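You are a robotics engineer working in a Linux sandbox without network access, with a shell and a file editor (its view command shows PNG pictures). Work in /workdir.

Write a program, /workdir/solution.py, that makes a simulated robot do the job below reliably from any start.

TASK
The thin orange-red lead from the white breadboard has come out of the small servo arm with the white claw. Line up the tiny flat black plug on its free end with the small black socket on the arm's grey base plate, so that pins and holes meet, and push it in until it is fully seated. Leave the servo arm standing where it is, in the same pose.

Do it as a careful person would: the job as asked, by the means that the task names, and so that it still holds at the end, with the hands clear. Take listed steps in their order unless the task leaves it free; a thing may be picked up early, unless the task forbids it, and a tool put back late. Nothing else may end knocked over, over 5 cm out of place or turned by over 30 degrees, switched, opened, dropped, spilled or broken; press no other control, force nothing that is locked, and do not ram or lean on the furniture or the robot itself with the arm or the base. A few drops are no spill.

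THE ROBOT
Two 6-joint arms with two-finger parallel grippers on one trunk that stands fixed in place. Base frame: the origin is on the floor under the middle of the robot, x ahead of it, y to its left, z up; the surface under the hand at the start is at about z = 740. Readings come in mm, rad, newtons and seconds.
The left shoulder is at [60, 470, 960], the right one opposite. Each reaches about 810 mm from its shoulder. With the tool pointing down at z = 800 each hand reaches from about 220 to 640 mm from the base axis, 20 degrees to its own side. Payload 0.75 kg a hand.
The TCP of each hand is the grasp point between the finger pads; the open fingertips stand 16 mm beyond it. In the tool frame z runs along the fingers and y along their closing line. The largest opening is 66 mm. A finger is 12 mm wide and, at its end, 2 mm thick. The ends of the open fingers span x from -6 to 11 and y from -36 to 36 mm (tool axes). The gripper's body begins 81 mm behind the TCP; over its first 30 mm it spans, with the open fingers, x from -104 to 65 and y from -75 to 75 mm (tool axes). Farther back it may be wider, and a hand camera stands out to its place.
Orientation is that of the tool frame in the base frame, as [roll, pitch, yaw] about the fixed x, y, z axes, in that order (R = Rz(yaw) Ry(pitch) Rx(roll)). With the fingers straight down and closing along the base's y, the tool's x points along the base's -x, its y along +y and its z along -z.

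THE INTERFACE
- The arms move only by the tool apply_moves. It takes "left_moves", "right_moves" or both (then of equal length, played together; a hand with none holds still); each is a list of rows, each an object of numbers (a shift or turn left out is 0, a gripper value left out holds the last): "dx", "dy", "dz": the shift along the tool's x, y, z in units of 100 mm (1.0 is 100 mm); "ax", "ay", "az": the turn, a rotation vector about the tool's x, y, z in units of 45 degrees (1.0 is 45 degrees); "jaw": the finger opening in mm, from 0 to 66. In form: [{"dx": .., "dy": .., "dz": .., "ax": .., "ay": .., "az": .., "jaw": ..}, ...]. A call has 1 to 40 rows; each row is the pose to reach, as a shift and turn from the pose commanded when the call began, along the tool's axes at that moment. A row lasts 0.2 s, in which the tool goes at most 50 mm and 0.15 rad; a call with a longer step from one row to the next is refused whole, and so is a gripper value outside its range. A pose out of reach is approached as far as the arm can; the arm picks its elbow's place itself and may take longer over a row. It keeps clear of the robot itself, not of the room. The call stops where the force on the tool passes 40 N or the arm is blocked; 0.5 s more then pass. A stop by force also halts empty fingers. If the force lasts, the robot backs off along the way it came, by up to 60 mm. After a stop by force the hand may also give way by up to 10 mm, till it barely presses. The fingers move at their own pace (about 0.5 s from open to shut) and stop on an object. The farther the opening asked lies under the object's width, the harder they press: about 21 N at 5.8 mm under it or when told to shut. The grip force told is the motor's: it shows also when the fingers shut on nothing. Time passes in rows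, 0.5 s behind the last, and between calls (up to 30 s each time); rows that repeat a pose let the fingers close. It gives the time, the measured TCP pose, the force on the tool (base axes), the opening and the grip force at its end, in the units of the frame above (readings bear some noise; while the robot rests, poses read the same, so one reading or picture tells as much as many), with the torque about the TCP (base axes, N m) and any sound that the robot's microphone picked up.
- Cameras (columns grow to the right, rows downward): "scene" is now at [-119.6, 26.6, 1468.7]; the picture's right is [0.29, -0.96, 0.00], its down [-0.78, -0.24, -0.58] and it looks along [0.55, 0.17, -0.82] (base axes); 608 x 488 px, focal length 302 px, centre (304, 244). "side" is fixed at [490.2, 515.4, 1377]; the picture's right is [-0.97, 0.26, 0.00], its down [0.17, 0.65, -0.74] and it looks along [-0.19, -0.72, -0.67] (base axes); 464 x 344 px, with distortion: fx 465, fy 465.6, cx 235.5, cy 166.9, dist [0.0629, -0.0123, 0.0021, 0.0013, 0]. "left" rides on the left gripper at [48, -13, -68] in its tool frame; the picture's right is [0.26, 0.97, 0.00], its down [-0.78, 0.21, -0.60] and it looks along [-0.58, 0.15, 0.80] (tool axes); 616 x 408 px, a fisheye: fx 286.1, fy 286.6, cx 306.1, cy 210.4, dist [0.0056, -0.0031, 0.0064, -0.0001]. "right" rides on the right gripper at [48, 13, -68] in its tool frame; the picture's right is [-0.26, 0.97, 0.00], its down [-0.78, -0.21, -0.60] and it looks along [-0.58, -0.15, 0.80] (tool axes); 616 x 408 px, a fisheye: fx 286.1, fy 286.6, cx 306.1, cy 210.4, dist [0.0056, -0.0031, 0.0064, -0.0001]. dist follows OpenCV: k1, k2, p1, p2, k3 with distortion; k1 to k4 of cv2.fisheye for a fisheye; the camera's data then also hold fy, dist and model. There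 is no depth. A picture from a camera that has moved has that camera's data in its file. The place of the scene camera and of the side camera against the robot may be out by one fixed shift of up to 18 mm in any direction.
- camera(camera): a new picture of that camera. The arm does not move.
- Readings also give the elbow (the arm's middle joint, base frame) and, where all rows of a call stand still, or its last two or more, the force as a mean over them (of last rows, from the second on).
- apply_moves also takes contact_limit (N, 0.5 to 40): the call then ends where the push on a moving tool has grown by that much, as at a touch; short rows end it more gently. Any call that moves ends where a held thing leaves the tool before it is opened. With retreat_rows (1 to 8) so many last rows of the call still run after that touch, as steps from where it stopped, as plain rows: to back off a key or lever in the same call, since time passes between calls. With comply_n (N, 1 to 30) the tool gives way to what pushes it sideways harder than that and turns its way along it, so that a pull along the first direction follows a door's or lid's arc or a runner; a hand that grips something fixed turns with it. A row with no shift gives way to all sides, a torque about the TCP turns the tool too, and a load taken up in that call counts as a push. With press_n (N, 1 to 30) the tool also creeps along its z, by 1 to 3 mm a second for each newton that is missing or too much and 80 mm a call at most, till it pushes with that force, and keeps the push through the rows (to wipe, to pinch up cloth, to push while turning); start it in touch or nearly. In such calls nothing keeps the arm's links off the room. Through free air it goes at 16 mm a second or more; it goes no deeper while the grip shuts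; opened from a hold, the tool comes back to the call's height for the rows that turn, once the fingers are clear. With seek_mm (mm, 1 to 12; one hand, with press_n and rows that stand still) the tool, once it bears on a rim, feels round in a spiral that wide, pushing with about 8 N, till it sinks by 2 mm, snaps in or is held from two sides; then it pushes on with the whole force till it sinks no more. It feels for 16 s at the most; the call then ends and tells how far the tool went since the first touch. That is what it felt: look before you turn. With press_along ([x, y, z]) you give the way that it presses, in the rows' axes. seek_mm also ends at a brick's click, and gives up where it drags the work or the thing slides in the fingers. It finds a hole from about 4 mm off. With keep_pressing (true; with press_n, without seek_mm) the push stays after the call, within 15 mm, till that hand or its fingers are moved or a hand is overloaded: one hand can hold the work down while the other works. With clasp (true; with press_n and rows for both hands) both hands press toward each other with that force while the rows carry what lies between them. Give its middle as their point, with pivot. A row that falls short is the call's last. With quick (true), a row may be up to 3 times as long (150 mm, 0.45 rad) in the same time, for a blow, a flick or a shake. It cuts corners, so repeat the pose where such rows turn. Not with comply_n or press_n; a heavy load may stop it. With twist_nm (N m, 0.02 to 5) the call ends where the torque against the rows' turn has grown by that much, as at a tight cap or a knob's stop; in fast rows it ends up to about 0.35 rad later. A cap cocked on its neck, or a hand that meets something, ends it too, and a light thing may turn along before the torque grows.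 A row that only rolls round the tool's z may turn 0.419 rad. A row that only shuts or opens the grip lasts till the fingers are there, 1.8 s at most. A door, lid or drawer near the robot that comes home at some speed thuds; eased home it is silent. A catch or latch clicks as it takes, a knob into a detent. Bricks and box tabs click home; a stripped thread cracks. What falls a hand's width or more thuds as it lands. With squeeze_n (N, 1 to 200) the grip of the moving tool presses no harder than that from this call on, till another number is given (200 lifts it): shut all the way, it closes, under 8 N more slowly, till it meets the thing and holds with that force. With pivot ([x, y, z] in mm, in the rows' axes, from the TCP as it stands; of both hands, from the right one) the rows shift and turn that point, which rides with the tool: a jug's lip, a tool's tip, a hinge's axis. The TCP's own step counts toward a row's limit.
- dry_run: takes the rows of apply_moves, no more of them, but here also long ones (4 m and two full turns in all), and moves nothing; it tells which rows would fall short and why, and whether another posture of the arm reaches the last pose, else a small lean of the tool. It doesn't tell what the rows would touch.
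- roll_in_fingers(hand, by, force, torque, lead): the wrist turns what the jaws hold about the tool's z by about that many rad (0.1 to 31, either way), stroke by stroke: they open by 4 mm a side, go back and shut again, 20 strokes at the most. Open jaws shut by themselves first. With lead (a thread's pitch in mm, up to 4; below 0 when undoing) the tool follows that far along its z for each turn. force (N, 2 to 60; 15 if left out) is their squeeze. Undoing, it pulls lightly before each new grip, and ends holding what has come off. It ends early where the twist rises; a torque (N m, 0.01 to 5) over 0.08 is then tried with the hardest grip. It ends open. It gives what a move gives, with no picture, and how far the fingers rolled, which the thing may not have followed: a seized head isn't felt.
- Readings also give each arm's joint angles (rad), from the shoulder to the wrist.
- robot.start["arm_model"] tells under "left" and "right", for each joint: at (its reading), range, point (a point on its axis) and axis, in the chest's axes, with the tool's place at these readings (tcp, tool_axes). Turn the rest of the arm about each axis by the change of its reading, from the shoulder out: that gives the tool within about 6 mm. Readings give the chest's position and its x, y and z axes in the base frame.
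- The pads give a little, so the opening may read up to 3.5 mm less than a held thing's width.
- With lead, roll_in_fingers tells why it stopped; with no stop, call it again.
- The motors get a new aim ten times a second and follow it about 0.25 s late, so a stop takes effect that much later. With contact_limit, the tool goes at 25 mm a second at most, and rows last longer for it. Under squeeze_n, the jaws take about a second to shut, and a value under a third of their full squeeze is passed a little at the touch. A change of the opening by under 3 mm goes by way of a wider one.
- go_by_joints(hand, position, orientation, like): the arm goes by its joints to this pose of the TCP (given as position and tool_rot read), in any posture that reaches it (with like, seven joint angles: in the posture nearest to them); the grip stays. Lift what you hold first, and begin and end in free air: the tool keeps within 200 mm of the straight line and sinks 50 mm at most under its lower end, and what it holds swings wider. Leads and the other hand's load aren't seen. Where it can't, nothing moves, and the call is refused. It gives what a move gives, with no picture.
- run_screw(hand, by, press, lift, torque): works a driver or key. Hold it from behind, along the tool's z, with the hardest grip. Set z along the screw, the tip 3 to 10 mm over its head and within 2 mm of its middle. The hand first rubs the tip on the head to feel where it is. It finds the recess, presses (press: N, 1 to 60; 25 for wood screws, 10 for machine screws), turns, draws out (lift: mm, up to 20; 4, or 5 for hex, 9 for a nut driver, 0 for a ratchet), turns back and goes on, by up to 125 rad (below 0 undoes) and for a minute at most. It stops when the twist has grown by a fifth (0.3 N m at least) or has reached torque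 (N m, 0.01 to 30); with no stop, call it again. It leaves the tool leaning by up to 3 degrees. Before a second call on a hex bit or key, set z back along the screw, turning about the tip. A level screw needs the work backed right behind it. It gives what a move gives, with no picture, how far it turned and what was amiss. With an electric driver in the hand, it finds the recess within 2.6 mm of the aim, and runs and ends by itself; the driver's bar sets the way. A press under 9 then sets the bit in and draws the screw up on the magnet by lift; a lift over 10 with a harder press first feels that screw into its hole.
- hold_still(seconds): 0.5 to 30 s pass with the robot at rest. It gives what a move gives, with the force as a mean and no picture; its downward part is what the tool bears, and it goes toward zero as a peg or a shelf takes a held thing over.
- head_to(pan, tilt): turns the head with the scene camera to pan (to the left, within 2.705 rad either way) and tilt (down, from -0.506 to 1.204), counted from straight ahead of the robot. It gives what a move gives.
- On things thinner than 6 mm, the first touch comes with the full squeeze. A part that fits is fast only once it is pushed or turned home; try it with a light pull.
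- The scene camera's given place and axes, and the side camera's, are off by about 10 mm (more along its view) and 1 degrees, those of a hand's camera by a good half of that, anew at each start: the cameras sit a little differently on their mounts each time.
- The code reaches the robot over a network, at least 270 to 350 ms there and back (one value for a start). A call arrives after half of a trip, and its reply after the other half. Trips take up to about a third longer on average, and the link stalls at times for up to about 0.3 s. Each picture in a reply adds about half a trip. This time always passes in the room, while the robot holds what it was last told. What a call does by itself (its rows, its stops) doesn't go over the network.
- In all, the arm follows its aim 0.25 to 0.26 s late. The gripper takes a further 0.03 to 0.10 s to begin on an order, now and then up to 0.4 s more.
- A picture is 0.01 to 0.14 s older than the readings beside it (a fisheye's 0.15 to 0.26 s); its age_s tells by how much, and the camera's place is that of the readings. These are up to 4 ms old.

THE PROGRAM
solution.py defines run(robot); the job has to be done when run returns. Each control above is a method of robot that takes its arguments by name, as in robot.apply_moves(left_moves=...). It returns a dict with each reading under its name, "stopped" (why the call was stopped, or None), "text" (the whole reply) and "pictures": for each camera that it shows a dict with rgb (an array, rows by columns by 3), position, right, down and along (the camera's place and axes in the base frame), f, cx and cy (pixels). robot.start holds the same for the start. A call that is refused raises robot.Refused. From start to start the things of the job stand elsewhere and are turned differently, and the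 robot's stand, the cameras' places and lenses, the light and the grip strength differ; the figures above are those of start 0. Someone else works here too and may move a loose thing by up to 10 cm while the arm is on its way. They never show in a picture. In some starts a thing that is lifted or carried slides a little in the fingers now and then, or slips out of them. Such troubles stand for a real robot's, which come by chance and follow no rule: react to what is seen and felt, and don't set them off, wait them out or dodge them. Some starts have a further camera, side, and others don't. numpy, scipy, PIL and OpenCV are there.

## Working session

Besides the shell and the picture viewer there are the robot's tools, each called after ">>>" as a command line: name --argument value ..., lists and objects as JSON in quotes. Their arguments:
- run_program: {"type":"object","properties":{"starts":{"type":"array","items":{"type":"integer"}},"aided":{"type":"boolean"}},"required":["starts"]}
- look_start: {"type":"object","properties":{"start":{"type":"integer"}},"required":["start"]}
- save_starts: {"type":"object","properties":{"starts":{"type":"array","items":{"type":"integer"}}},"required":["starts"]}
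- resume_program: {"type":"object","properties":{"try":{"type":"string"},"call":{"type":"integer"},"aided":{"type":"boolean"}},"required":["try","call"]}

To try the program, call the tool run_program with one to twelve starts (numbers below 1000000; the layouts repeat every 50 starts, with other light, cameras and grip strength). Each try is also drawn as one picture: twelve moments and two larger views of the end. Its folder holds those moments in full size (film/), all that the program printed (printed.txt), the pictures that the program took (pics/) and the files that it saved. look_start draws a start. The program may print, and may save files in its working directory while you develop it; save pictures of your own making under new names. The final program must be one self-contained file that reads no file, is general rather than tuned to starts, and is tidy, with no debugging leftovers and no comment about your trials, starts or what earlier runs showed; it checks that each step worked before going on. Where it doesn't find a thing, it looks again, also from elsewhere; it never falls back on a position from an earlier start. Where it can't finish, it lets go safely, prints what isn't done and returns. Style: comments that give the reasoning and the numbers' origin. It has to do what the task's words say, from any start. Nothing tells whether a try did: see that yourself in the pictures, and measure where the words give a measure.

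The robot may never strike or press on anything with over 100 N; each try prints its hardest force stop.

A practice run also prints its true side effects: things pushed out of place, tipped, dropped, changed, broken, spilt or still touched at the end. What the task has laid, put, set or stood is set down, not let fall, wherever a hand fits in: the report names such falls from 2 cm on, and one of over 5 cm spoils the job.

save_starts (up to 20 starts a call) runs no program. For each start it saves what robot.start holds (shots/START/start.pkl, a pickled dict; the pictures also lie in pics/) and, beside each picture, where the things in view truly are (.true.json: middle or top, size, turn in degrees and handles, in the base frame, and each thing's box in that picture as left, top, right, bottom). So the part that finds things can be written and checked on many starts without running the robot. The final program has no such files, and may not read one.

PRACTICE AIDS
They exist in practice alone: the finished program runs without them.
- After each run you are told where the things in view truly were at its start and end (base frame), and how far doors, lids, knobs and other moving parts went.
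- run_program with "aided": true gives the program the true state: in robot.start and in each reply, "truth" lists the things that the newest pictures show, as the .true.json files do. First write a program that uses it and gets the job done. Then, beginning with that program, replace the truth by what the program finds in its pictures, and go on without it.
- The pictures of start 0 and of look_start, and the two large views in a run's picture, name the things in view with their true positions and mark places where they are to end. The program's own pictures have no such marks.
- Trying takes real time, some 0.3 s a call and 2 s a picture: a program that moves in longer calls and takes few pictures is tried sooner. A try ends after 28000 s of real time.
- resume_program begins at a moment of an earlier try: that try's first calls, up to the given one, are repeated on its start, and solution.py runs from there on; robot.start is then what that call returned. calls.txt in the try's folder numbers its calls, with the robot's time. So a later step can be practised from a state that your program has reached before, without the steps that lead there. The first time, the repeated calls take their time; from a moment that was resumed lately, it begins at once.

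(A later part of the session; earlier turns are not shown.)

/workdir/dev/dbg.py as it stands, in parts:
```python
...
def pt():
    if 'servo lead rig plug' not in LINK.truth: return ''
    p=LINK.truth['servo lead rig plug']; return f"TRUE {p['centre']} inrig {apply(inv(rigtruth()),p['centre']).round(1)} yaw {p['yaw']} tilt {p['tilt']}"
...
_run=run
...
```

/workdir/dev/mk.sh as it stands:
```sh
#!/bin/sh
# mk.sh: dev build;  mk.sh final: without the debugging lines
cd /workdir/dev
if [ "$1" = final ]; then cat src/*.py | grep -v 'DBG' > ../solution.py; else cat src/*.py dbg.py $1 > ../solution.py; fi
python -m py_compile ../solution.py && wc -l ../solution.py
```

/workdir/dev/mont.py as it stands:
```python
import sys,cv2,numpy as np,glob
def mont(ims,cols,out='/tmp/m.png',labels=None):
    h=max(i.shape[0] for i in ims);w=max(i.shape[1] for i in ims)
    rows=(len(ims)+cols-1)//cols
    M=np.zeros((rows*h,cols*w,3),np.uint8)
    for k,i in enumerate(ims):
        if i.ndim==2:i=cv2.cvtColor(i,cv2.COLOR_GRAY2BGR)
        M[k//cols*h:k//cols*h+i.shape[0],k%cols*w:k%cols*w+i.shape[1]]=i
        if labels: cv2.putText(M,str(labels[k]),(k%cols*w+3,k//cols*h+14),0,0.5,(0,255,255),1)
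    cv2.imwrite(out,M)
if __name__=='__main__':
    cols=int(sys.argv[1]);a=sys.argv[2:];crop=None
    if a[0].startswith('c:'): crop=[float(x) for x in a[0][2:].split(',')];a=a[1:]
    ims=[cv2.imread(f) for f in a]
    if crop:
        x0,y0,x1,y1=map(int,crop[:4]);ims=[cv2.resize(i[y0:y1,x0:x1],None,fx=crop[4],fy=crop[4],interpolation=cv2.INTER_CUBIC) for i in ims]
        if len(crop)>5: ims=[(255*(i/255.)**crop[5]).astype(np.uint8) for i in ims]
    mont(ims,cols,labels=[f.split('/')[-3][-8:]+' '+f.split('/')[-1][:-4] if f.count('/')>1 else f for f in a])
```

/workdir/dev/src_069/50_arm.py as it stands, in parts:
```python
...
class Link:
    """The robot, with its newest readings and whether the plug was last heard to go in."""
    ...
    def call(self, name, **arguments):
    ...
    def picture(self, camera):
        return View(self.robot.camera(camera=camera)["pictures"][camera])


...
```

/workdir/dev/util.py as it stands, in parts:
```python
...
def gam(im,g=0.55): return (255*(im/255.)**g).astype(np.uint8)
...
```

```bash
cd /workdir/dev; cat dbg.py lib.py strip.py t_pop.py; ls ../runs/071_start521183/pics | grep png | tr '\n' ' ' | sed 's/.png//g' | cut -c1-900; echo; ls ../runs/071_start521786/pics | grep png | tr '\n' ' ' | sed 's/.png//g' | cut -c1-900
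```

```text
# ---- development only
import pickle, time, sys, traceback
np.set_printoptions(precision=2,suppress=True,linewidth=200)
def tw(T):
    t=to_twist(T); return np.r_[t[:3],np.degrees(t[3:])]
_Link=Link
class Link(_Link):
    def __init__(self,robot):
        _Link.__init__(self,robot); self.log=[]; self.moves=[]; self.truth={}; self.n=0; self.note(robot.start); globals()['LINK']=self
    def note(self,o):
        for t in o.get('truth',[]): self.truth[t['name']]=t
    def call(self,name,**k):
        o=_Link.call(self,name,**k); self.note(o); self.n+=1
        extra=[l for l in o['text'].split('\n') if not l.startswith(('left_','right_','chest','head','t:','stops so far','left joints allow','right joints allow'))]
        if extra: print('  [%d]'%self.n,extra)
        return o
    def picture(self,camera):
        o=self.robot.camera(camera=camera); self.note(o); self.n+=1
        f=sys._getframe(1); tag=f.f_code.co_name if f.f_code.co_name!='look' else f.f_back.f_code.co_name
        self.log.append(dict(cam=camera,tag=tag,n=self.n,pic=o['pictures'][camera],state={k:v for k,v in self.state.items() if k not in('pictures','arm_model','truth')},truth=dict(self.truth)))
        a=f.f_locals.get('self')
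        if isinstance(a,Arm): self.log[-1].update(mount=a.mount.copy(),error=a.error.copy())
        return View(o["pictures"][camera])
_play=Arm.play
def _logged(self,commands,*a,**k):
    c0,q0=self.command,self.joints
    _play(self,commands,*a,**k); self.link.moves.append(dict(hand=self.hand,n=self.link.n,t=self.link.state['t'],c0=c0,q0=q0,c=np.array(commands),q=self.joints,F=self.reading('ft_force'),w=self.opening,truth=dict(self.link.truth),tag=sys._getframe(1).f_code.co_name))
Arm.play=_logged
def dump():
    pickle.dump(LINK.log,open('log.pkl','wb')); pickle.dump(LINK.moves,open('moves.pkl','wb'))
def rigtruth():
    r=LINK.truth['servo claw rig']; return pose(r['centre'][:2]+[740],about(Z,np.radians(r['yaw'])))
def pt():
    if 'servo lead rig plug' not in LINK.truth: return ''
    p=LINK.truth['servo lead rig plug']; return f"TRUE {p['centre']} inrig {apply(inv(rigtruth()),p['centre']).round(1)} yaw {p['yaw']} tilt {p['tilt']}"
def store(B,name,**k):
    L=B.link; L.call('hold_still',seconds=0.5)
    d={a:b for a,b in B.__dict__.items() if a not in('link','arms','recent','sightings','tried','gazes')}
    pickle.dump(dict(bench=d,arms=[{a:b for a,b in A.__dict__.items() if a!='link'} for A in B.arms],sight=[[B.arms.index(s[0])]+s[1:] for s in B.sightings],truth=L.truth,k=k,start={a:L.robot.start[a] for a in('arm_model','chest position')}),open(name,'wb')); print('stored',name,L.n)
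def restore(robot,path,cls):
    st=pickle.load(open('/workdir/runs/'+path,'rb')); robot.start.update(st['start']); L=Link(robot); L.truth={**st['truth'],**L.truth}; B=cls(L); B.__dict__.update(st['bench'])
    for A,d in zip(B.arms,st['arms']): A.__dict__.update(d)
    B.sightings=[[B.arms[s[0]]]+s[1:] for s in st['sight']]
    return B,st['k']
def pp(T): return f"{T[:3,3].round(1)} yaw {np.degrees(np.arctan2(-T[0,1],T[1,1])):.0f} tilt {np.degrees(np.arccos(np.clip(abs(T[2,2]),0,1))):.0f}"
def DBG(*a):
    DBG2(*a)
    if a[0] not in('approach','held','socket','cyan') or a[0]!='cyan' and a[-1]<0.55: print(*[np.round(x,2) if isinstance(x,float) else np.round(x,1) if isinstance(x,np.ndarray) else x for x in a])
def DBG2(*a): print(LINK.n,*a,file=open('detail.txt','a'))
def wrap(cls,name,f):
    old=getattr(cls,name)
    def new(self,*a,**k):
        r=old(self,*a,**k); f(self,r,*a); return r
    setattr(cls,name,new)
def desc(g): return 'none' if g.arm is None else f"{g.cost:.1f} {g.arm.hand} w{g.width:.0f} lean {np.degrees(np.arcsin(-g.tool[2,0])):.0f} open {g.opening:.0f}"
wrap(Job,'plan_grip',lambda s,r,plug,lead,*a:print('[%d]'%LINK.n,pp(plug),len(lead),'grip',desc(r)))
wrap(Job,'drag',lambda s,r,d,l:DBG('dragged',float(d.cost),d.arm.hand,(apply(d.end,FINGERTIP)-apply(d.start,FINGERTIP))[:2],tw(d.end@inv(d.start))[5].round()))
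wrap(Job,'sight_held',lambda s,r,g,*h:DBG2('held',pp(g.arm.tool@r),pt()))
wrap(Job,'sight_socket',lambda s,r,a,h:DBG2('hover',pp(inv(r)@a.tool@h),pt()))
_survey=Job.survey
def _s(self):
    _survey(self); globals()['JOB']=self; store(self,'s.pkl')
Job.survey=_s
_F=Failed.__init__
def _f(self,*a): _F(self,'[%d] '%LINK.n+a[0]+' @'+'<'.join(x.name for x in traceback.extract_stack()[-2:-6:-1]))
Failed.__init__=_f
wrap(Job,'inspect',lambda s,r,*a:DBG2('arch',apply(inv(r[0]),r[1][2:7])[:,0].mean(),pp(r[0]),pt()))
_run=run
def run(robot):
    try: _run(robot)
    finally: dump()
    print('END',LINK.n,LINK.state['t'],pt())
def resume(robot,name,call):
    B,_=restore(robot,name+'/s.pkl',Job); B.link.call('hold_still',seconds=0.5); B.link.n=call
    for m in pickle.load(open(f'/workdir/runs/{name}/moves.pkl','rb')):
        if m['n']<=call: B.arms[HANDS.index(m['hand'])].command=m['c'][-1]
    return B
PATIENCE=1200
def _wound(s,g,plug,lead):
    if g.arm is not None: print(f'   wound {s.winding(g.arm,plug,lead,g.tool[None],g.held[None])[1][0]:.2f} est {s.overstretch+TAUT:.0f}')
wrap(Job,'plan_grip',_wound)
import glob as _g
from util import *
for _f in sorted(_g.glob('/workdir/dev/src/*.py')): exec(compile(open(_f).read(),_f,'exec'))
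def toolpose(st,h): return pose(st[h+'_position'],Rotation.from_euler('xyz',st[h+'_tool_rot']).as_matrix())
def show(v,pts=None,k=1,crop=None,g=0.6,cols=None,mask=None):
    im=gam(np.ascontiguousarray(v.rgb[:,:,::-1]),g)
    if mask is not None:
        im=im.copy(); cv2.drawContours(im,cv2.findContours(mask.astype(np.uint8),cv2.RETR_LIST,cv2.CHAIN_APPROX_NONE)[0],-1,(255,100,0),1)
    x0,y0,x1,y1=[int(a) for a in crop] if crop is not None else (0,0,im.shape[1],im.shape[0])
    im=cv2.warpAffine(im,np.array([[k,0,(.5-x0)*k-.5],[0,k,(.5-y0)*k-.5]]),(int((x1-x0)*k),int((y1-y0)*k)),flags=cv2.INTER_CUBIC)
    if pts is not None:
        for i,p in enumerate(pts):
            if np.all(np.abs(p)<3000): cv2.circle(im,(int(round((p[0]-x0+.5)*k-.5)),int(round((p[1]-y0+.5)*k-.5))),1 if k>1.5 else 0,(0,255,0) if cols is None else cols[i],-1)
    return im
def tw(T):
    t=to_twist(T); return np.r_[t[:3],np.degrees(t[3:])]
class R_: pass
def fakearm(hand,s=3):
    r=R_(); r.start=shot(s); return Arm(Link(r),hand)
def turn(x=0.,y=0.,z=0.): return Rotation.from_rotvec([x,y,z]).as_matrix()
def rigof(T):
    r=T['servo claw rig']; return pose(r['centre'][:2]+[740],about(Z,np.radians(r['yaw'])))
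def getview(e,arm=None):
    v=View(e['pic'])
    if 'mount' in e:
        a=ARMS[e['cam']]; a.link.state=e['state']; a.mount,a.error=e['mount'],e['error']; v.joints=a.joints; v.frame=a.tool@a.mount; v.tool=a.tool
        v.free[grown(finger_mask(v,a.mount,a.opening),1)]=0
    return v
ARMS={h:fakearm(h) for h in HANDS}
def DBG(*a): print(*[np.round(x,2) if isinstance(x,float) else np.round(x,1) if isinstance(x,np.ndarray) else x for x in a])
def DBG2(*a): pass
def jobof(name):
    st=pickle.load(open(f'/workdir/runs/{name}/s.pkl','rb')); r=R_(); r.start={**shot(3),**st['start']}; B=Job(Link(r)); B.__dict__.update(st['bench'])
    for A,d in zip(B.arms,st['arms']): A.__dict__.update(d)
    return B
def seen_plug(name,n):
    L,_=run_(name); E=[e for e in L if e['tag']=='view_of' and e['n']<=n][-3:]; V=[getview(e) for e in E]
    t=np.array(E[-1]['truth']['servo lead rig plug']['centre']); pl=min(plug_places(V),key=lambda p:length(p-t))
    plug,share=fit_plug(V,pl); lead,_=trace_lead(V,plug)
    return plug,lead,V
def desc(g): return 'none' if g.arm is None else f"{g.cost:.1f} {g.arm.hand} w{g.width:.0f} lean {np.degrees(np.arcsin(-g.tool[2,0])):.0f} open {g.opening:.0f}"
def pp(T): return f"{T[:3,3].round(1)} yaw {np.degrees(np.arctan2(-T[0,1],T[1,1])):.0f} tilt {np.degrees(np.arccos(np.clip(abs(T[2,2]),0,1))):.0f}"
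from lib import *
# strip.py run:n0-n1 ... : hand pictures round the fingertips, and the plug's true course
ims=[]
for a in sys.argv[1:]:
    name,r=a.split(':'); n0,n1=map(int,r.split('-')); L,M=run_(name)
    for e in L:
        if e['cam']!='scene' and n0<=e['n']<=n1 and e['tag']!='view_of':
            v=getview(e); p=e['truth']['servo lead rig plug']; c=v.pixels(apply(inv(e['mount']),FINGERTIP)).astype(int)
            im=show(v,k=1.25,crop=(c[0]-100,c[1]-100,c[0]+100,c[1]+70),g=0.7); cv2.putText(im,f"{name[-3:]} {e['n']} {e['tag']} y{p['yaw']:.0f} t{p['tilt']}",(2,12),0,0.45,(255,0,0),1); ims.append(im)
    last=None
    for m in M:
        if n0<=m['n']<=n1:
            p=m['truth']['servo lead rig plug']; s=f"w{m['w']:.0f} {np.array(p['centre'],int).tolist()} {p['yaw']:.0f} {p['tilt']}"
            if s!=last: print(m['n'],m['tag'][0],s,end='; ')
            last=s
    print()
if ims: mont(ims,5,'/tmp/a.png')
from lib import *
np.set_printoptions(precision=1,suppress=True,linewidth=200)
for a in sys.argv[1:]:
    name,r=a.split(':'); n0,n1=map(int,r.split('-')); L,M=run_(name); B=jobof(name); first=None
    for m in M:
        if n0<=m['n']<=n1:
            A=B.arms[HANDS.index(m['hand'])]; T=inv(B.rig@SEAT)@A.true_pose(m['q'])@pose(FINGERTIP)
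            if first is None: first=T
            p=m['truth']['servo lead rig plug']
            print(m['n'],m['tag'],'tip',T[:3,3],np.degrees(Rotation.from_matrix(T[:3,:3]@first[:3,:3].T).as_rotvec()),'w',m['w'],'F',np.array(m['F']),'plug',apply(inv(rigof(m['truth'])),p['centre'])-[-52,21,22],p['yaw'],p['tilt'])
000_left 000_right 000_scene 000_side 005_scene 007_right 010_right 014_right 017_right 019_right 023_left 026_left 030_left 034_left 037_left 041_left 044_left 046_left 049_left 052_left 059_scene 060_right 062_right 064_right 075_right 076_scene 080_right 084_right 112_scene 115_right 118_right 120_right 123_right 125_right 129_left 131_left 135_left 139_scene 141_left 154_left 167_scene 170_left 172_left 176_left 181_scene 182_right 184_right 186_right 211_scene 215_left 217_left 220_left 222_left 224_left 229_scene 230_right 232_right 234_right 243_right 244_scene 246_right 263_scene 267_left 269_left 271_left 277_scene 278_right 280_right 282_right 302_scene 306_left 308_left 310_left 316_scene 318_right 339_scene 343_left 345_left 347_left 352_scene 353_right 355_right 357_right 377_scene 381_left 383_left 385_left 390_scene 392_right 412_scene 416_left 418_left 420_left 425_scene 

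000_left 000_right 000_scene 000_side 005_scene 007_right 010_right 014_right 017_right 021_right 025_left 028_left 032_left 036_left 039_left 043_left 046_left 048_left 051_left 053_left 059_scene 060_right 062_right 064_right 074_right 075_scene 079_right 082_right 1021_scene 1025_left 1027_left 1029_left 1033_scene 1034_right 1036_right 1038_right 1047_right 1048_scene 198_right 201_right 282_scene 285_right 287_right 289_right 293_right 298_scene 299_right 301_right 303_right 312_right 313_scene 315_right 318_right 347_scene 350_right 352_right 354_right 358_scene 360_right 372_right 385_scene 389_left 391_left 393_left 397_scene 399_left 411_left 423_scene 427_right 429_right 431_right 436_scene 438_left 450_left 462_scene 466_right 468_right 470_right 474_scene 475_right 477_right 479_right 499_scene 502_right 504_right 507_right 511_scene 513_right 525_right 537_scene 540_right 54
```

```bash
cd /workdir/dev; cat > pix.py <<'E'
# pix.py run n n n ... : crops of an unaided run's hand pictures
import sys,glob,cv2,numpy as np
from util import *
ims=[]
for n in sys.argv[2:]:
    f=glob.glob(f'/workdir/runs/{sys.argv[1]}/pics/{int(n):03d}_*.png')[0]; im=gam(cv2.imread(f),0.7)
    im=cv2.resize(im[30:270,160:470],None,fx=1.03,fy=1.03,interpolation=cv2.INTER_CUBIC); cv2.putText(im,n,(2,14),0,0.5,(255,0,0),1); ims.append(im)
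mont(ims,4,'/tmp/a.png')
E
python pix.py 071_start521786 64 74 79 82 198 201 285 287 303 312 315 318; cp /tmp/a.png /tmp/b.png; python pix.py 071_start521183 64 75 80 84 115 118 170 186 215 243 246 267
```

```text
(no output)
```

View /tmp/b.png

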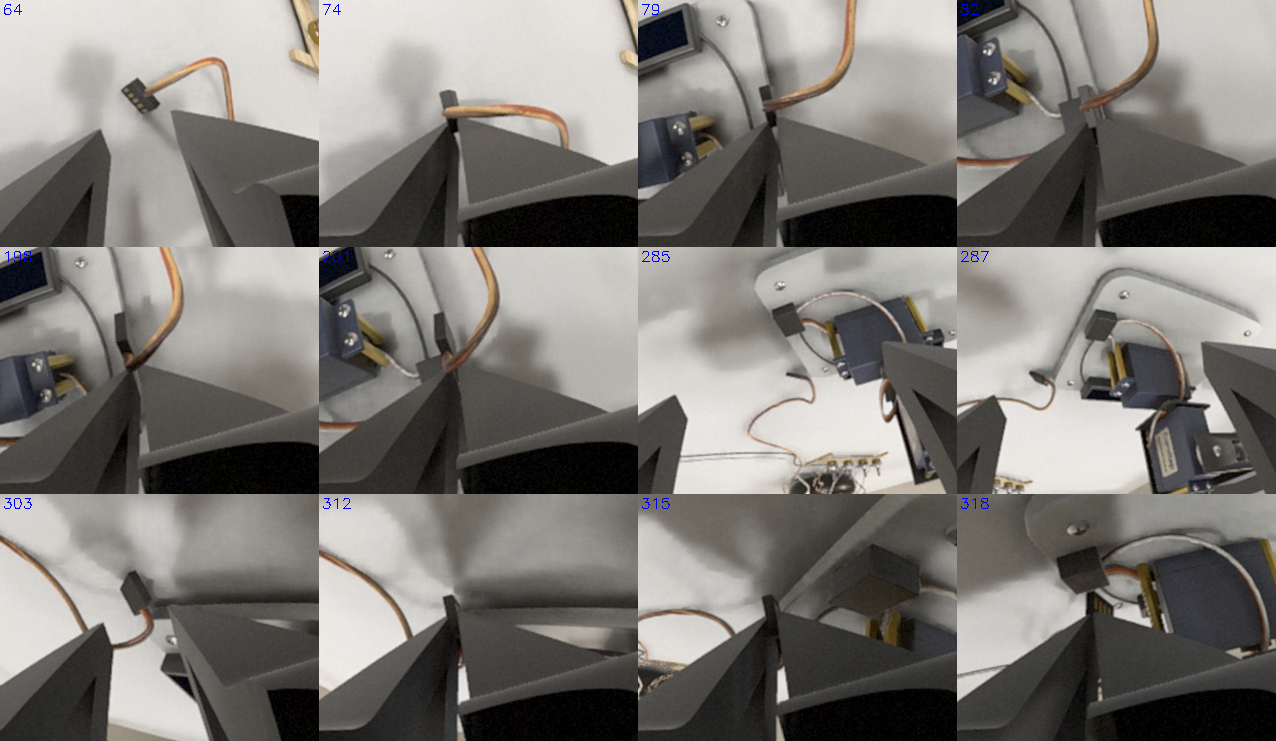

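View /tmp/a.png

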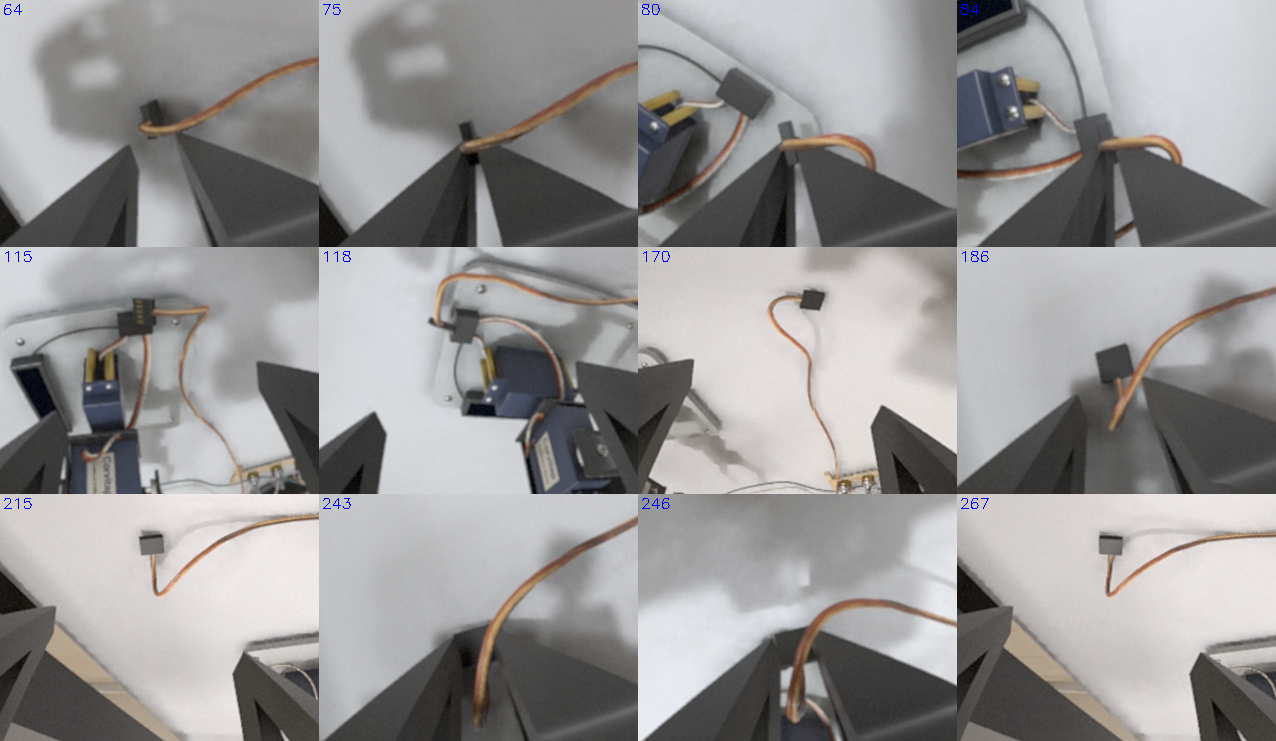

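```bash
cd /workdir/dev; cp ../solution.py final_069.py; sed -i 's/^PATIENCE=1200/PATIENCE=700/' dbg.py; ./mk.sh
```

```text
1879 ../solution.py
```

>>> run_program --starts '[521183,521786]' --aided true

```text
start 521183: the program ran to its end; ended at 191 s after 93 calls; force stops 0; side effects: none; picture: runs/072_start521183/film.png
truly, at the start (base frame, mm): servo lead rig plug middle [286.0, 57.0, 746.0], turned 165.0 degrees; servo claw rig middle [396.0, -62.0, 765.0], turned 18.0 degrees; claw turntable middle [397.0, -65.0, 815.0], turned to -0.0 degrees (shut -75.0, open 75.0); claw boom middle [443.0, -57.0, 826.0], turned to -0.0 degrees (shut -25.0, open 50.0); claw wrist middle [493.0, -37.0, 815.0], turned to 0.0 degrees (shut -75.0, open 75.0); claw finger middle [534.0, -39.0, 828.0], turned to 17.5 degrees (shut 0.0, open 35.0); pan knob middle [474.0, 219.0, 769.0], turned to 0.0 degrees (shut -150.0, open 150.0); claw thumb middle [522.0, -1.0, 828.0], turned to 17.5 degrees (shut 0.0, open 35.0); roll knob middle [494.0, 194.0, 769.0], turned to -0.0 degrees (shut -150.0, open 150.0); servo lead middle [510.0, 131.0, 764.0]; crocodile clip middle [550.0, 262.0, 800.0], turned -142.0 degrees; knob board middle [522.0, 187.0, 760.0], turned -52.0 degrees; claw wire middle [566.0, 244.0, 798.0]; roll wire middle [553.0, 266.0, 793.0]; pan wire middle [555.0, 265.0, 794.0]; tilt wire middle [599.0, 230.0, 801.0]
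truly, at the end (base frame, mm): servo lead rig plug middle [340.0, -58.0, 762.0], turned 15.0 degrees; servo claw rig middle [396.0, -62.0, 765.0], turned 18.0 degrees; crocodile clip middle [550.0, 262.0, 800.0], turned -142.0 degrees; pan wire middle [555.0, 265.0, 794.0]; stripboard middle [475.0, -695.0, 748.0], turned -84.0 degrees; claw wire middle [566.0, 244.0, 798.0]; test cube middle [650.0, -435.0, 748.0], turned -78.0 degrees; breadboard middle [634.0, 271.0, 806.0], turned -142.0 degrees; weight disc middle [598.0, 263.0, 768.0], turned -102.0 degrees; fibreboard base plate middle [632.0, 351.0, 742.0], turned -113.0 degrees; pliers middle [557.0, -715.0, 748.0], turned -94.0 degrees; screw dish middle [680.0, -510.0, 753.0], turned -90.0 degrees; knob board middle [522.0, 187.0, 760.0], turned -52.0 degrees; crocodile clip middle [608.0, 188.0, 793.0], turned -142.0 degrees; claw turntable middle [397.0, -65.0, 815.0], turned to 0.0 degrees (shut -75.0, open 75.0); servo lead middle [495.0, 98.0, 775.0]
truly, parts that move: claw turntable turns from -75 (shut) to 75 (open) degrees: -0 at the start, -0 to -0 on the way, 0 at the end; claw boom turns from -25 (shut) to 50 (open) degrees: -0 at the start, -0.2 to -0 on the way, -0.2 at the end; claw wrist turns from -75 (shut) to 75 (open) degrees: 0 at the start, 0 to 0.1 on the way, 0.1 at the end; claw finger turns from 0 (shut) to 35 (open) degrees: 17.5 at the start, 17.5 to 17.5 on the way, 17.5 at the end; pan knob turns from -150 (shut) to 150 (open) degrees: 0 at the start, 0 to 0 on the way, 0 at the end; claw thumb turns from 0 (shut) to 35 (open) degrees: 17.5 at the start, 17.5 to 17.5 on the way, 17.5 at the end; roll knob turns from -150 (shut) to 150 (open) degrees: -0 at the start, -0 to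 -0 on the way, -0 at the end; claw knob turns from -150 (shut) to 150 (open) degrees: 0 at the start, 0 to 0 on the way, 0 at the end
stored s.pkl 30
[40] [282.5  59.3 745.6] yaw 166 tilt 0 27 grip 1.8 left w12 lean 24 open 20
   wound 0.77 est 413
  [71] ['heard: snap']
ins 0 0 0 [ 0.1 -0.5  1.  -0.1 -0.1 -0. ] 11.2
END 93 190.4 TRUE [340.0, -58.0, 762.0] inrig [-52.   21.1  22. ] yaw 15.0 tilt 0

start 521786: the program ran to its end; ended at 210 s after 93 calls; force stops 0; side effects: none; picture: runs/072_start521786/film.png
truly, at the start (base frame, mm): servo lead rig plug middle [498.0, 46.0, 746.0], turned -112.0 degrees; servo claw rig middle [443.0, -158.0, 765.0], turned 173.0 degrees; claw boom middle [398.0, -143.0, 826.0], turned to -0.0 degrees (shut -25.0, open 50.0); claw thumb middle [303.0, -162.0, 828.0], turned to 17.5 degrees (shut 0.0, open 35.0); claw finger middle [308.0, -122.0, 828.0], turned to 17.5 degrees (shut 0.0, open 35.0); claw wrist middle [344.0, -140.0, 815.0], turned to 0.0 degrees (shut -75.0, open 75.0); claw turntable middle [443.0, -154.0, 815.0], turned to -0.0 degrees (shut -75.0, open 75.0); pan knob middle [524.0, 219.0, 769.0], turned to 0.0 degrees (shut -150.0, open 150.0); roll knob middle [544.0, 194.0, 769.0], turned to -0.0 degrees (shut -150.0, open 150.0); knob board middle [572.0, 187.0, 760.0], turned -52.0 degrees; crocodile clip middle [600.0, 262.0, 800.0], turned -142.0 degrees; claw wire middle [616.0, 244.0, 798.0]; roll wire middle [603.0, 266.0, 793.0]; pan wire middle [605.0, 265.0, 794.0]; crocodile clip middle [658.0, 188.0, 793.0], turned -142.0 degrees; tilt wire middle [649.0, 230.0, 801.0]
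truly, at the end (base frame, mm): servo lead rig plug middle [492.0, -185.0, 762.0], turned 174.0 degrees; servo claw rig middle [443.0, -158.0, 765.0], turned 173.0 degrees; claw thumb middle [303.0, -161.0, 828.0], turned to 17.5 degrees (shut 0.0, open 35.0); stripboard middle [525.0, -695.0, 748.0], turned -84.0 degrees; claw boom middle [398.0, -143.0, 826.0], turned to -0.1 degrees (shut -25.0, open 50.0); claw turntable middle [443.0, -155.0, 815.0], turned to 0.0 degrees (shut -75.0, open 75.0); pan knob middle [524.0, 219.0, 769.0], turned to 0.0 degrees (shut -150.0, open 150.0); claw wrist middle [344.0, -140.0, 815.0], turned to 0.0 degrees (shut -75.0, open 75.0); claw finger middle [307.0, -122.0, 828.0], turned to 17.5 degrees (shut 0.0, open 35.0); roll knob middle [544.0, 194.0, 769.0], turned to -0.0 degrees (shut -150.0, open 150.0); test cube middle [700.0, -435.0, 748.0], turned -78.0 degrees; pliers middle [607.0, -715.0, 748.0], turned -94.0 degrees; weight disc middle [648.0, 263.0, 768.0], turned -102.0 degrees; breadboard middle [684.0, 271.0, 806.0], turned -142.0 degrees; fibreboard base plate middle [682.0, 351.0, 742.0], turned -113.0 degrees; knob board middle [572.0, 187.0, 760.0], turned -52.0 degrees
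truly, parts that move: claw boom turns from -25 (shut) to 50 (open) degrees: -0 at the start, -0.1 to -0 on the way, -0.1 at the end; claw thumb turns from 0 (shut) to 35 (open) degrees: 17.5 at the start, 17.5 to 17.5 on the way, 17.5 at the end; claw finger turns from 0 (shut) to 35 (open) degrees: 17.5 at the start, 17.5 to 17.5 on the way, 17.5 at the end; claw wrist turns from -75 (shut) to 75 (open) degrees: 0 at the start, 0 to 0 on the way, 0 at the end; claw turntable turns from -75 (shut) to 75 (open) degrees: -0 at the start, -0 to -0 on the way, 0 at the end; pan knob turns from -150 (shut) to 150 (open) degrees: 0 at the start, 0 to 0 on the way, 0 at the end; roll knob turns from -150 (shut) to 150 (open) degrees: -0 at the start, -0 to -0 on the way, -0 at the end; claw knob turns from -150 (shut) to 150 (open) degrees: 0 at the start, 0 to 0 on the way, 0 at the end
stored s.pkl 31
[41] [500.5  45.8 745.1] yaw -112 tilt 1 46 grip 3.7 right w3 lean -20 open 21
   wound 0.00 est 485
  [72] ['heard: snap']
ins 0 0 0 [-0.1 -0.2  1.   0.   0.1 -0. ] 2.3
END 93 209.9 TRUE [492.0, -185.0, 762.0] inrig [-51.9  20.8  22. ] yaw 174.0 tilt 0
```

```bash
cd /workdir/dev; grep camera ../runs/071_start521183/calls.txt | sed -n 17,34p | awk '{printf "%s(%s) ",$1,$2}'; echo; sed -n 62,90p ../runs/071_start521183/calls.txt | awk '{printf "%s(%s) ",$1,$2}'; echo;  grep camera ../runs/071_start521786/calls.txt | sed -n 17,44p | awk '{printf "%s(%s) ",$1,$2}'; cat y15.py; cat ../runs/071_start521183/pics/084_right.json
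```

```text
44(123.3) 45(123.8) 47(125.4) 49(127.0) 58(137.8) 59(138.4) 62(153.3) 65(158.9) 90(187.7) 93(195.1) 95(199.9) 97(208.1) 99(213.7) 101(222.4) 104(231.1) 106(235.4) 109(250.6) 112(282.0) 
62(153.3) 63(157.6) 64(158.6) 65(158.9) 66(160.5) 67(161.6) 68(162.7) 69(163.9) 70(165.0) 71(166.1) 72(167.1) 73(168.2) 74(169.3) 75(170.3) 76(171.3) 77(172.3) 78(173.8) 79(175.8) 80(177.3) 81(178.4) 82(179.5) 83(180.5) 84(181.6) 85(182.6) 86(183.6) 87(184.7) 88(185.7) 89(187.4) 90(187.7) 
44(145.1) 45(145.7) 47(147.5) 49(149.2) 58(160.6) 59(161.3) 62(172.5) 65(177.1) 171(300.6) 174(305.7) 250(394.9) 253(405.3) 255(409.1) 257(413.6) 260(426.7) 264(448.7) 265(449.3) 267(450.9) 269(452.6) 278(463.7) 279(464.5) 281(468.7) 284(472.9) 312(509.9) 315(516.8) 317(521.6) 319(526.9) 322(565.1) def run(robot):
    B=resume(robot,'064_start535',93); g=Grip(*pickle.load(open('/workdir/runs/064_start535/grip77.pkl','rb'))); g=g._replace(arm=B.arms[HANDS.index(g.arm)])
    B.working,B.put_down=g.arm,g.tool
    try:
        with reported(): B.plug_in(g,B.sight_held(g,g.held))
        with reported(): B.let_go()
        print(pt())
    finally: dump()
{"position": [319.3, -62.9, 862.1], "right": [-0.9851, -0.0885, -0.1472], "down": [-0.1262, 0.9545, 0.2705], "along": [0.1164, 0.285, -0.9515], "f": 286.1, "cx": 306.1, "cy": 210.4, "fy": 286.6, "dist": [0.0056, -0.0031, 0.0064, -0.0001], "model": "fisheye", "age_s": 0.207}
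```

```bash
cd /workdir/dev; cat > y17.py <<'E'
def run(robot):
    L=Link(robot); s=robot.start
    print([l for l in s['text'].split('\n') if 'heard' in l], s['right_position'], s['right_tool_rot'], s['right_gripper_width'], s['right_ft_force'])
    L.picture('scene'); L.picture('right'); print(pt())
    for k in range(4):
        L.call('hold_still',seconds=1.5); L.picture('right'); print(pt())
E
./mk.sh y17.py
```

```text
1885 ../solution.py
```

>>> resume_program --try "071_start521183" --call 79 --aided true

```text
start 521183: the program ran to its end; ended at 188 s after 10 calls; force stops 0; side effects: claw rig is still touched; servo lead is still touched; picture: runs/073_start521183/film.png
truly, at the start (base frame, mm): servo lead rig plug middle [286.0, 57.0, 746.0], turned 165.0 degrees; servo claw rig middle [396.0, -62.0, 765.0], turned 18.0 degrees; claw turntable middle [397.0, -65.0, 815.0], turned to -0.0 degrees (shut -75.0, open 75.0); claw boom middle [443.0, -57.0, 826.0], turned to -0.0 degrees (shut -25.0, open 50.0); claw wrist middle [493.0, -37.0, 815.0], turned to 0.0 degrees (shut -75.0, open 75.0); claw finger middle [534.0, -39.0, 828.0], turned to 17.5 degrees (shut 0.0, open 35.0); pan knob middle [474.0, 219.0, 769.0], turned to 0.0 degrees (shut -150.0, open 150.0); claw thumb middle [522.0, -1.0, 828.0], turned to 17.5 degrees (shut 0.0, open 35.0); roll knob middle [494.0, 194.0, 769.0], turned to -0.0 degrees (shut -150.0, open 150.0); servo lead middle [510.0, 131.0, 764.0]; crocodile clip middle [550.0, 262.0, 800.0], turned -142.0 degrees; knob board middle [522.0, 187.0, 760.0], turned -52.0 degrees; claw wire middle [566.0, 244.0, 798.0]; roll wire middle [553.0, 266.0, 793.0]; pan wire middle [555.0,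 265.0, 794.0]; tilt wire middle [599.0, 230.0, 801.0]
truly, at the end (base frame, mm): servo lead rig plug middle [336.0, -65.0, 762.0], turned -56.0 degrees; servo claw rig middle [396.0, -62.0, 765.0], turned 18.0 degrees; claw turntable middle [397.0, -65.0, 815.0], turned to -0.0 degrees (shut -75.0, open 75.0); claw boom middle [443.0, -57.0, 826.0], turned to -0.2 degrees (shut -25.0, open 50.0); claw wrist middle [493.0, -37.0, 815.0], turned to 0.1 degrees (shut -75.0, open 75.0); claw thumb middle [522.0, -1.0, 828.0], turned to 17.5 degrees (shut 0.0, open 35.0); claw finger middle [534.0, -39.0, 828.0], turned to 17.5 degrees (shut 0.0, open 35.0); servo lead middle [498.0, 97.0, 769.0]; claw knob middle [533.0, 144.0, 769.0], turned to -0.0 degrees (shut -150.0, open 150.0); knob board middle [522.0, 187.0, 760.0], turned -52.0 degrees; crocodile clip middle [549.0, 263.0, 800.0], turned -143.0 degrees; roll wire middle [553.0, 266.0, 793.0]; pan wire middle [555.0, 266.0, 794.0]; crocodile clip middle [607.0, 188.0, 793.0], turned -143.0 degrees; claw wire middle [566.0, 245.0, 798.0]; timer chip middle [613.0, 259.0, 804.0], turned -143.0 degrees
truly, parts that move: claw turntable turns from -75 (shut) to 75 (open) degrees: -0 at the start, -0 to -0 on the way, -0 at the end; claw boom turns from -25 (shut) to 50 (open) degrees: -0 at the start, -0.2 to -0 on the way, -0.2 at the end; claw wrist turns from -75 (shut) to 75 (open) degrees: 0 at the start, 0 to 0.1 on the way, 0.1 at the end; claw finger turns from 0 (shut) to 35 (open) degrees: 17.5 at the start, 17.5 to 17.5 on the way, 17.5 at the end; pan knob turns from -150 (shut) to 150 (open) degrees: 0 at the start, 0 to 0 on the way, -0 at the end; claw thumb turns from 0 (shut) to 35 (open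) degrees: 17.5 at the start, 17.5 to 17.5 on the way, 17.5 at the end; roll knob turns from -150 (shut) to 150 (open) degrees: -0 at the start, -0 to -0 on the way, -0 at the end; claw knob turns from -150 (shut) to 150 (open) degrees: -0 at the start, -0 to -0 on the way, -0 at the end
['heard: pop'] [334.9, -36.8, 773.0] [-3.081, -0.386, -1.262] 8.1 [0.5, 2.3, 2.2]
TRUE [336.0, -65.0, 763.0] inrig [-58.   15.7  23. ] yaw -47.0 tilt 34
TRUE [336.0, -65.0, 763.0] inrig [-58.   15.7  23. ] yaw -53.0 tilt 36
TRUE [336.0, -65.0, 762.0] inrig [-58.   15.7  22. ] yaw -54.0 tilt 36
TRUE [336.0, -65.0, 762.0] inrig [-58.   15.7  22. ] yaw -55.0 tilt 37
TRUE [336.0, -65.0, 762.0] inrig [-58.   15.7  22. ] yaw -56.0 tilt 37
```

>>> resume_program --try "071_start521183" --call 78 --aided true

```text
start 521183: the program ran to its end; ended at 186 s after 10 calls; force stops 0; side effects: rig plug is still touched; servo lead is still touched; picture: runs/074_start521183/film.png
truly, at the start (base frame, mm): servo lead rig plug middle [286.0, 57.0, 746.0], turned 165.0 degrees; servo claw rig middle [396.0, -62.0, 765.0], turned 18.0 degrees; claw turntable middle [397.0, -65.0, 815.0], turned to -0.0 degrees (shut -75.0, open 75.0); claw boom middle [443.0, -57.0, 826.0], turned to -0.0 degrees (shut -25.0, open 50.0); claw wrist middle [493.0, -37.0, 815.0], turned to 0.0 degrees (shut -75.0, open 75.0); claw finger middle [534.0, -39.0, 828.0], turned to 17.5 degrees (shut 0.0, open 35.0); pan knob middle [474.0, 219.0, 769.0], turned to 0.0 degrees (shut -150.0, open 150.0); claw thumb middle [522.0, -1.0, 828.0], turned to 17.5 degrees (shut 0.0, open 35.0); roll knob middle [494.0, 194.0, 769.0], turned to -0.0 degrees (shut -150.0, open 150.0); servo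 lead middle [510.0, 131.0, 764.0]; crocodile clip middle [550.0, 262.0, 800.0], turned -142.0 degrees; knob board middle [522.0, 187.0, 760.0], turned -52.0 degrees; claw wire middle [566.0, 244.0, 798.0]; roll wire middle [553.0, 266.0, 793.0]; pan wire middle [555.0, 265.0, 794.0]; tilt wire middle [599.0, 230.0, 801.0]
truly, at the end (base frame, mm): servo lead rig plug middle [340.0, -58.0, 762.0], turned 18.0 degrees; servo claw rig middle [396.0, -62.0, 765.0], turned 18.0 degrees; claw turntable middle [397.0, -65.0, 815.0], turned to 0.0 degrees (shut -75.0, open 75.0); claw boom middle [443.0, -57.0, 826.0], turned to -0.2 degrees (shut -25.0, open 50.0); claw wrist middle [493.0, -37.0, 815.0], turned to 0.1 degrees (shut -75.0, open 75.0); claw thumb middle [522.0, -1.0, 828.0], turned to 17.5 degrees (shut 0.0, open 35.0); claw finger middle [534.0, -39.0, 828.0], turned to 17.5 degrees (shut 0.0, open 35.0); servo lead middle [489.0, 95.0, 777.0]; claw knob middle [533.0, 144.0, 769.0], turned to -0.0 degrees (shut -150.0, open 150.0); tilt knob middle [513.0, 169.0, 769.0], turned to -50.0 degrees (shut -150.0, open 150.0); knob board middle [522.0, 187.0, 760.0], turned -52.0 degrees; crocodile clip middle [549.0, 263.0, 800.0], turned -143.0 degrees; roll wire middle [553.0, 266.0, 793.0]; pan wire middle [555.0, 266.0, 794.0]; crocodile clip middle [607.0, 188.0, 793.0], turned -143.0 degrees; claw wire middle [566.0, 245.0, 798.0]
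truly, parts that move: claw turntable turns from -75 (shut) to 75 (open) degrees: -0 at the start, -0 to -0 on the way, 0 at the end; claw boom turns from -25 (shut) to 50 (open) degrees: -0 at the start, -0.2 to -0 on the way, -0.2 at the end; claw wrist turns from -75 (shut) to 75 (open) degrees: 0 at the start, 0 to 0.1 on the way, 0.1 at the end; claw finger turns from 0 (shut) to 35 (open) degrees: 17.5 at the start, 17.5 to 17.5 on the way, 17.5 at the end; pan knob turns from -150 (shut) to 150 (open) degrees: 0 at the start, 0 to 0 on the way, -0 at the end; claw thumb turns from 0 (shut) to 35 (open) degrees: 17.5 at the start, 17.5 to 17.5 on the way, 17.5 at the end; roll knob turns from -150 (shut) to 150 (open) degrees: -0 at the start, -0 to -0 on the way, -0 at the end; claw knob turns from -150 (shut) to 150 (open) degrees: -0 at the start, -0 to -0 on the way, -0 at the end
[] [335.0, -36.8, 773.3] [-3.081, -0.386, -1.262] 2.1 [1.1, 3.6, 3.9]
TRUE [340.0, -58.0, 762.0] inrig [-52.   21.1  22. ] yaw 18.0 tilt 0
TRUE [340.0, -58.0, 762.0] inrig [-52.   21.1  22. ] yaw 18.0 tilt 0
TRUE [340.0, -58.0, 762.0] inrig [-52.   21.1  22. ] yaw 18.0 tilt 0
TRUE [340.0, -58.0, 762.0] inrig [-52.   21.1  22. ] yaw 18.0 tilt 0
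TRUE [340.0, -58.0, 762.0] inrig [-52.   21.1  22. ] yaw 18.0 tilt 0
```

```bash
cd /workdir/dev; python - <<'E'
import glob,os
for r in ('071_start521183','071_start521786'):
    P=sorted((int(os.path.basename(f).split('_')[0]),os.path.basename(f).split('_')[1][0]) for f in glob.glob(f'/workdir/runs/{r}/pics/*.png'))
    P=[p for p in P if p[0]>0]
    C=[int(l.split()[0]) for l in open(f'/workdir/runs/{r}/calls.txt') if 'camera' in l]
    print(r,len(P),len(C),' '.join(f'{c}:{p[0]}>{P[i+1][0] if i+1<len(P) else ""}' for i,(p,c) in enumerate(zip(P,C)) if p[1]=='s' and i and p[0]-P[i-1][0]>10))
E
```

```text
071_start521183 142 142 90:112>115 138:167>170 179:211>215 228:263>267 266:302>306 301:339>343 338:377>381 372:412>416 410:451>454 447:488>491 483:525>529 521:563>567 559:601>604 594:636>639 630:672>675
071_start521786 146 146 250:282>285 312:347>350 348:385>389 385:423>427 423:462>466 459:499>502 496:537>540 531:572>575 778:823>827 816:861>864 852:897>900 892:937>941 935:980>984 976:1021>1025
```

```bash
cd /workdir/dev; sed -i 's/im\[30:270,160:470\]/im[0:240,160:470]/' pix.py; python pix.py 071_start521183 172 217 269 343 416 491 567 675; cp /tmp/a.png /tmp/b.png; python pix.py 071_start521786 289 352 391 429 504 577 900 1027; python - <<'E'
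import cv2,numpy as np
cv2.imwrite('/tmp/a.png',np.vstack([cv2.imread('/tmp/b.png'),cv2.imread('/tmp/a.png')]))
E
```

```text
(no output)
```

View /tmp/a.png

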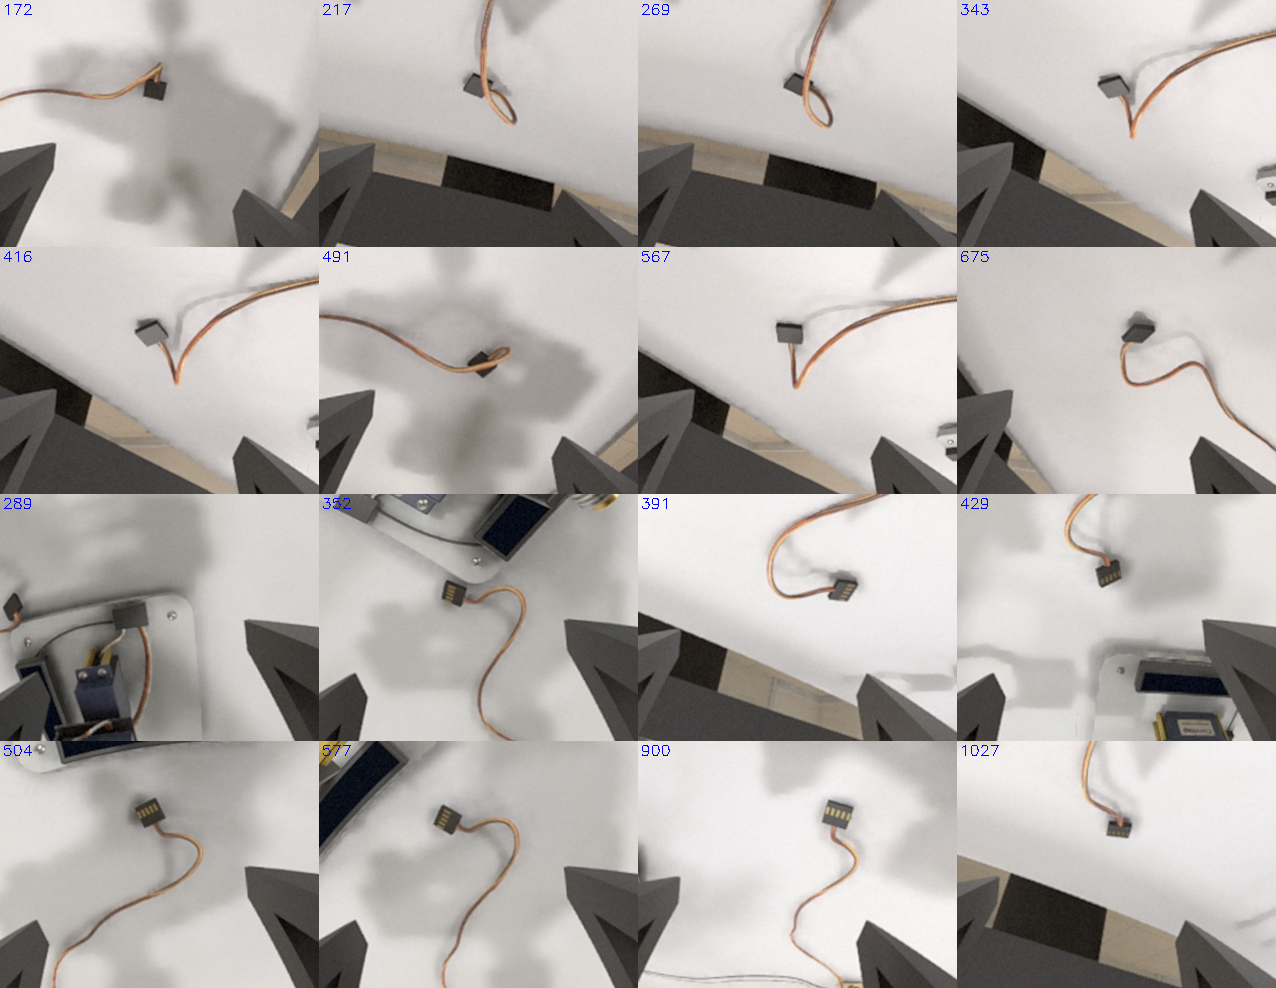

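```bash
cd /workdir/dev; python - <<'E'
s=open('dbg.py').read()
s=s.replace("def run(robot):\n    try: _run(robot)","def run(robot):\n    globals()['PATIENCE']+=robot.start['t']\n    try: _run(robot)").replace("PATIENCE=700","PATIENCE=500")
open('dbg.py','w').write(s)
E
./mk.sh
```

```text
1880 ../solution.py
```

>>> resume_program --try "071_start521183" --call 138 --aided true

```text
start 521183: the program ran to its end; ended at 906 s after 232 calls; force stops 0; side effects: none; picture: runs/075_start521183/film.png
truly, at the start (base frame, mm): servo lead rig plug middle [286.0, 57.0, 746.0], turned 165.0 degrees; servo claw rig middle [396.0, -62.0, 765.0], turned 18.0 degrees; claw turntable middle [397.0, -65.0, 815.0], turned to -0.0 degrees (shut -75.0, open 75.0); claw boom middle [443.0, -57.0, 826.0], turned to -0.0 degrees (shut -25.0, open 50.0); claw wrist middle [493.0, -37.0, 815.0], turned to 0.0 degrees (shut -75.0, open 75.0); claw finger middle [534.0, -39.0, 828.0], turned to 17.5 degrees (shut 0.0, open 35.0); pan knob middle [474.0, 219.0, 769.0], turned to 0.0 degrees (shut -150.0, open 150.0); claw thumb middle [522.0, -1.0, 828.0], turned to 17.5 degrees (shut 0.0, open 35.0); roll knob middle [494.0, 194.0, 769.0], turned to -0.0 degrees (shut -150.0, open 150.0); servo lead middle [510.0, 131.0, 764.0]; crocodile clip middle [550.0, 262.0, 800.0], turned -142.0 degrees; knob board middle [522.0, 187.0, 760.0], turned -52.0 degrees; claw wire middle [566.0, 244.0, 798.0]; roll wire middle [553.0, 266.0, 793.0]; pan wire middle [555.0, 265.0, 794.0]; tilt wire middle [599.0, 230.0, 801.0]
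truly, at the end (base frame, mm): servo lead rig plug middle [272.0, 85.0, 743.0], turned 166.0 degrees; servo claw rig middle [396.0, -62.0, 765.0], turned 18.0 degrees; crocodile clip middle [549.0, 263.0, 800.0], turned -142.0 degrees; pan wire middle [555.0, 266.0, 794.0]; stripboard middle [475.0, -695.0, 748.0], turned -84.0 degrees; claw wire middle [566.0, 245.0, 798.0]; test cube middle [650.0, -435.0, 748.0], turned -78.0 degrees; pliers middle [557.0, -715.0, 748.0], turned -94.0 degrees; breadboard middle [634.0, 271.0, 806.0], turned -142.0 degrees; weight disc middle [599.0, 263.0, 768.0], turned -102.0 degrees; fibreboard base plate middle [632.0, 351.0, 742.0], turned -113.0 degrees; screw dish middle [680.0, -510.0, 753.0], turned -90.0 degrees; knob board middle [522.0, 187.0, 760.0], turned -52.0 degrees; servo lead middle [481.0, 145.0, 765.0]; crocodile clip middle [607.0, 188.0, 793.0], turned -142.0 degrees; claw turntable middle [397.0, -65.0, 815.0], turned to -0.0 degrees (shut -75.0, open 75.0)
truly, parts that move: claw turntable turns from -75 (shut) to 75 (open) degrees: -0 at the start, -0 to -0 on the way, -0 at the end; claw boom turns from -25 (shut) to 50 (open) degrees: -0 at the start, -0.2 to -0 on the way, -0.2 at the end; claw wrist turns from -75 (shut) to 75 (open) degrees: 0 at the start, 0 to 0.1 on the way, 0.1 at the end; claw finger turns from 0 (shut) to 35 (open) degrees: 17.5 at the start, 17.5 to 17.5 on the way, 17.5 at the end; pan knob turns from -150 (shut) to 150 (open) degrees: 0 at the start, 0 to 0 on the way, -0 at the end; claw thumb turns from 0 (shut) to 35 (open) degrees: 17.5 at the start, 17.5 to 17.5 on the way, 17.5 at the end; roll knob turns from -150 (shut) to 150 (open) degrees: -0 at the start,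 -0 to -0 on the way, -0 at the end; claw knob turns from -150 (shut) to 150 (open) degrees: -0 at the start, -0 to -0 on the way, 0 at the end
stored s.pkl 31
[41] [281.9  90.  741.9] yaw -100 tilt 89 30 grip 6.1 right w12 lean -38 open 20
   wound 0.00 est 415
[63] held like this, the plug cannot be brought to the socket @seat_for<plug_in<attempt<run
[87] [277.9  92.9 741.7] yaw -103 tilt 90 29 grip 8.3 right w12 lean -36 open 20
   wound 0.00 est 415
[105] the fingers are 0.0 mm apart, not on the plug as planned @sight_held<new<pick<attempt
[129] [268.5  87.7 743.5] yaw -102 tilt 88 36 grip none
aim [2. 1. 0.] 0.98
[143] the right hand has no clear way @route<low_route<carry<drag
[167] [268.   85.8 742.9] yaw -99 tilt 89 30 grip none
aim [-2. -1. -0.] 0.95
[181] the right hand has no clear way @route<low_route<carry<drag
[205] [266.9  82.9 743.3] yaw -94 tilt 88 29 grip none
aim [-1. -0. -0.] 0.96
[219] the right hand has no clear way @route<low_route<carry<drag
Not done: the plug is not in its socket.
END 232 905.4 TRUE [272.0, 85.0, 743.0] inrig [-72.5 178.1   3. ] yaw 166.0 tilt 90
```

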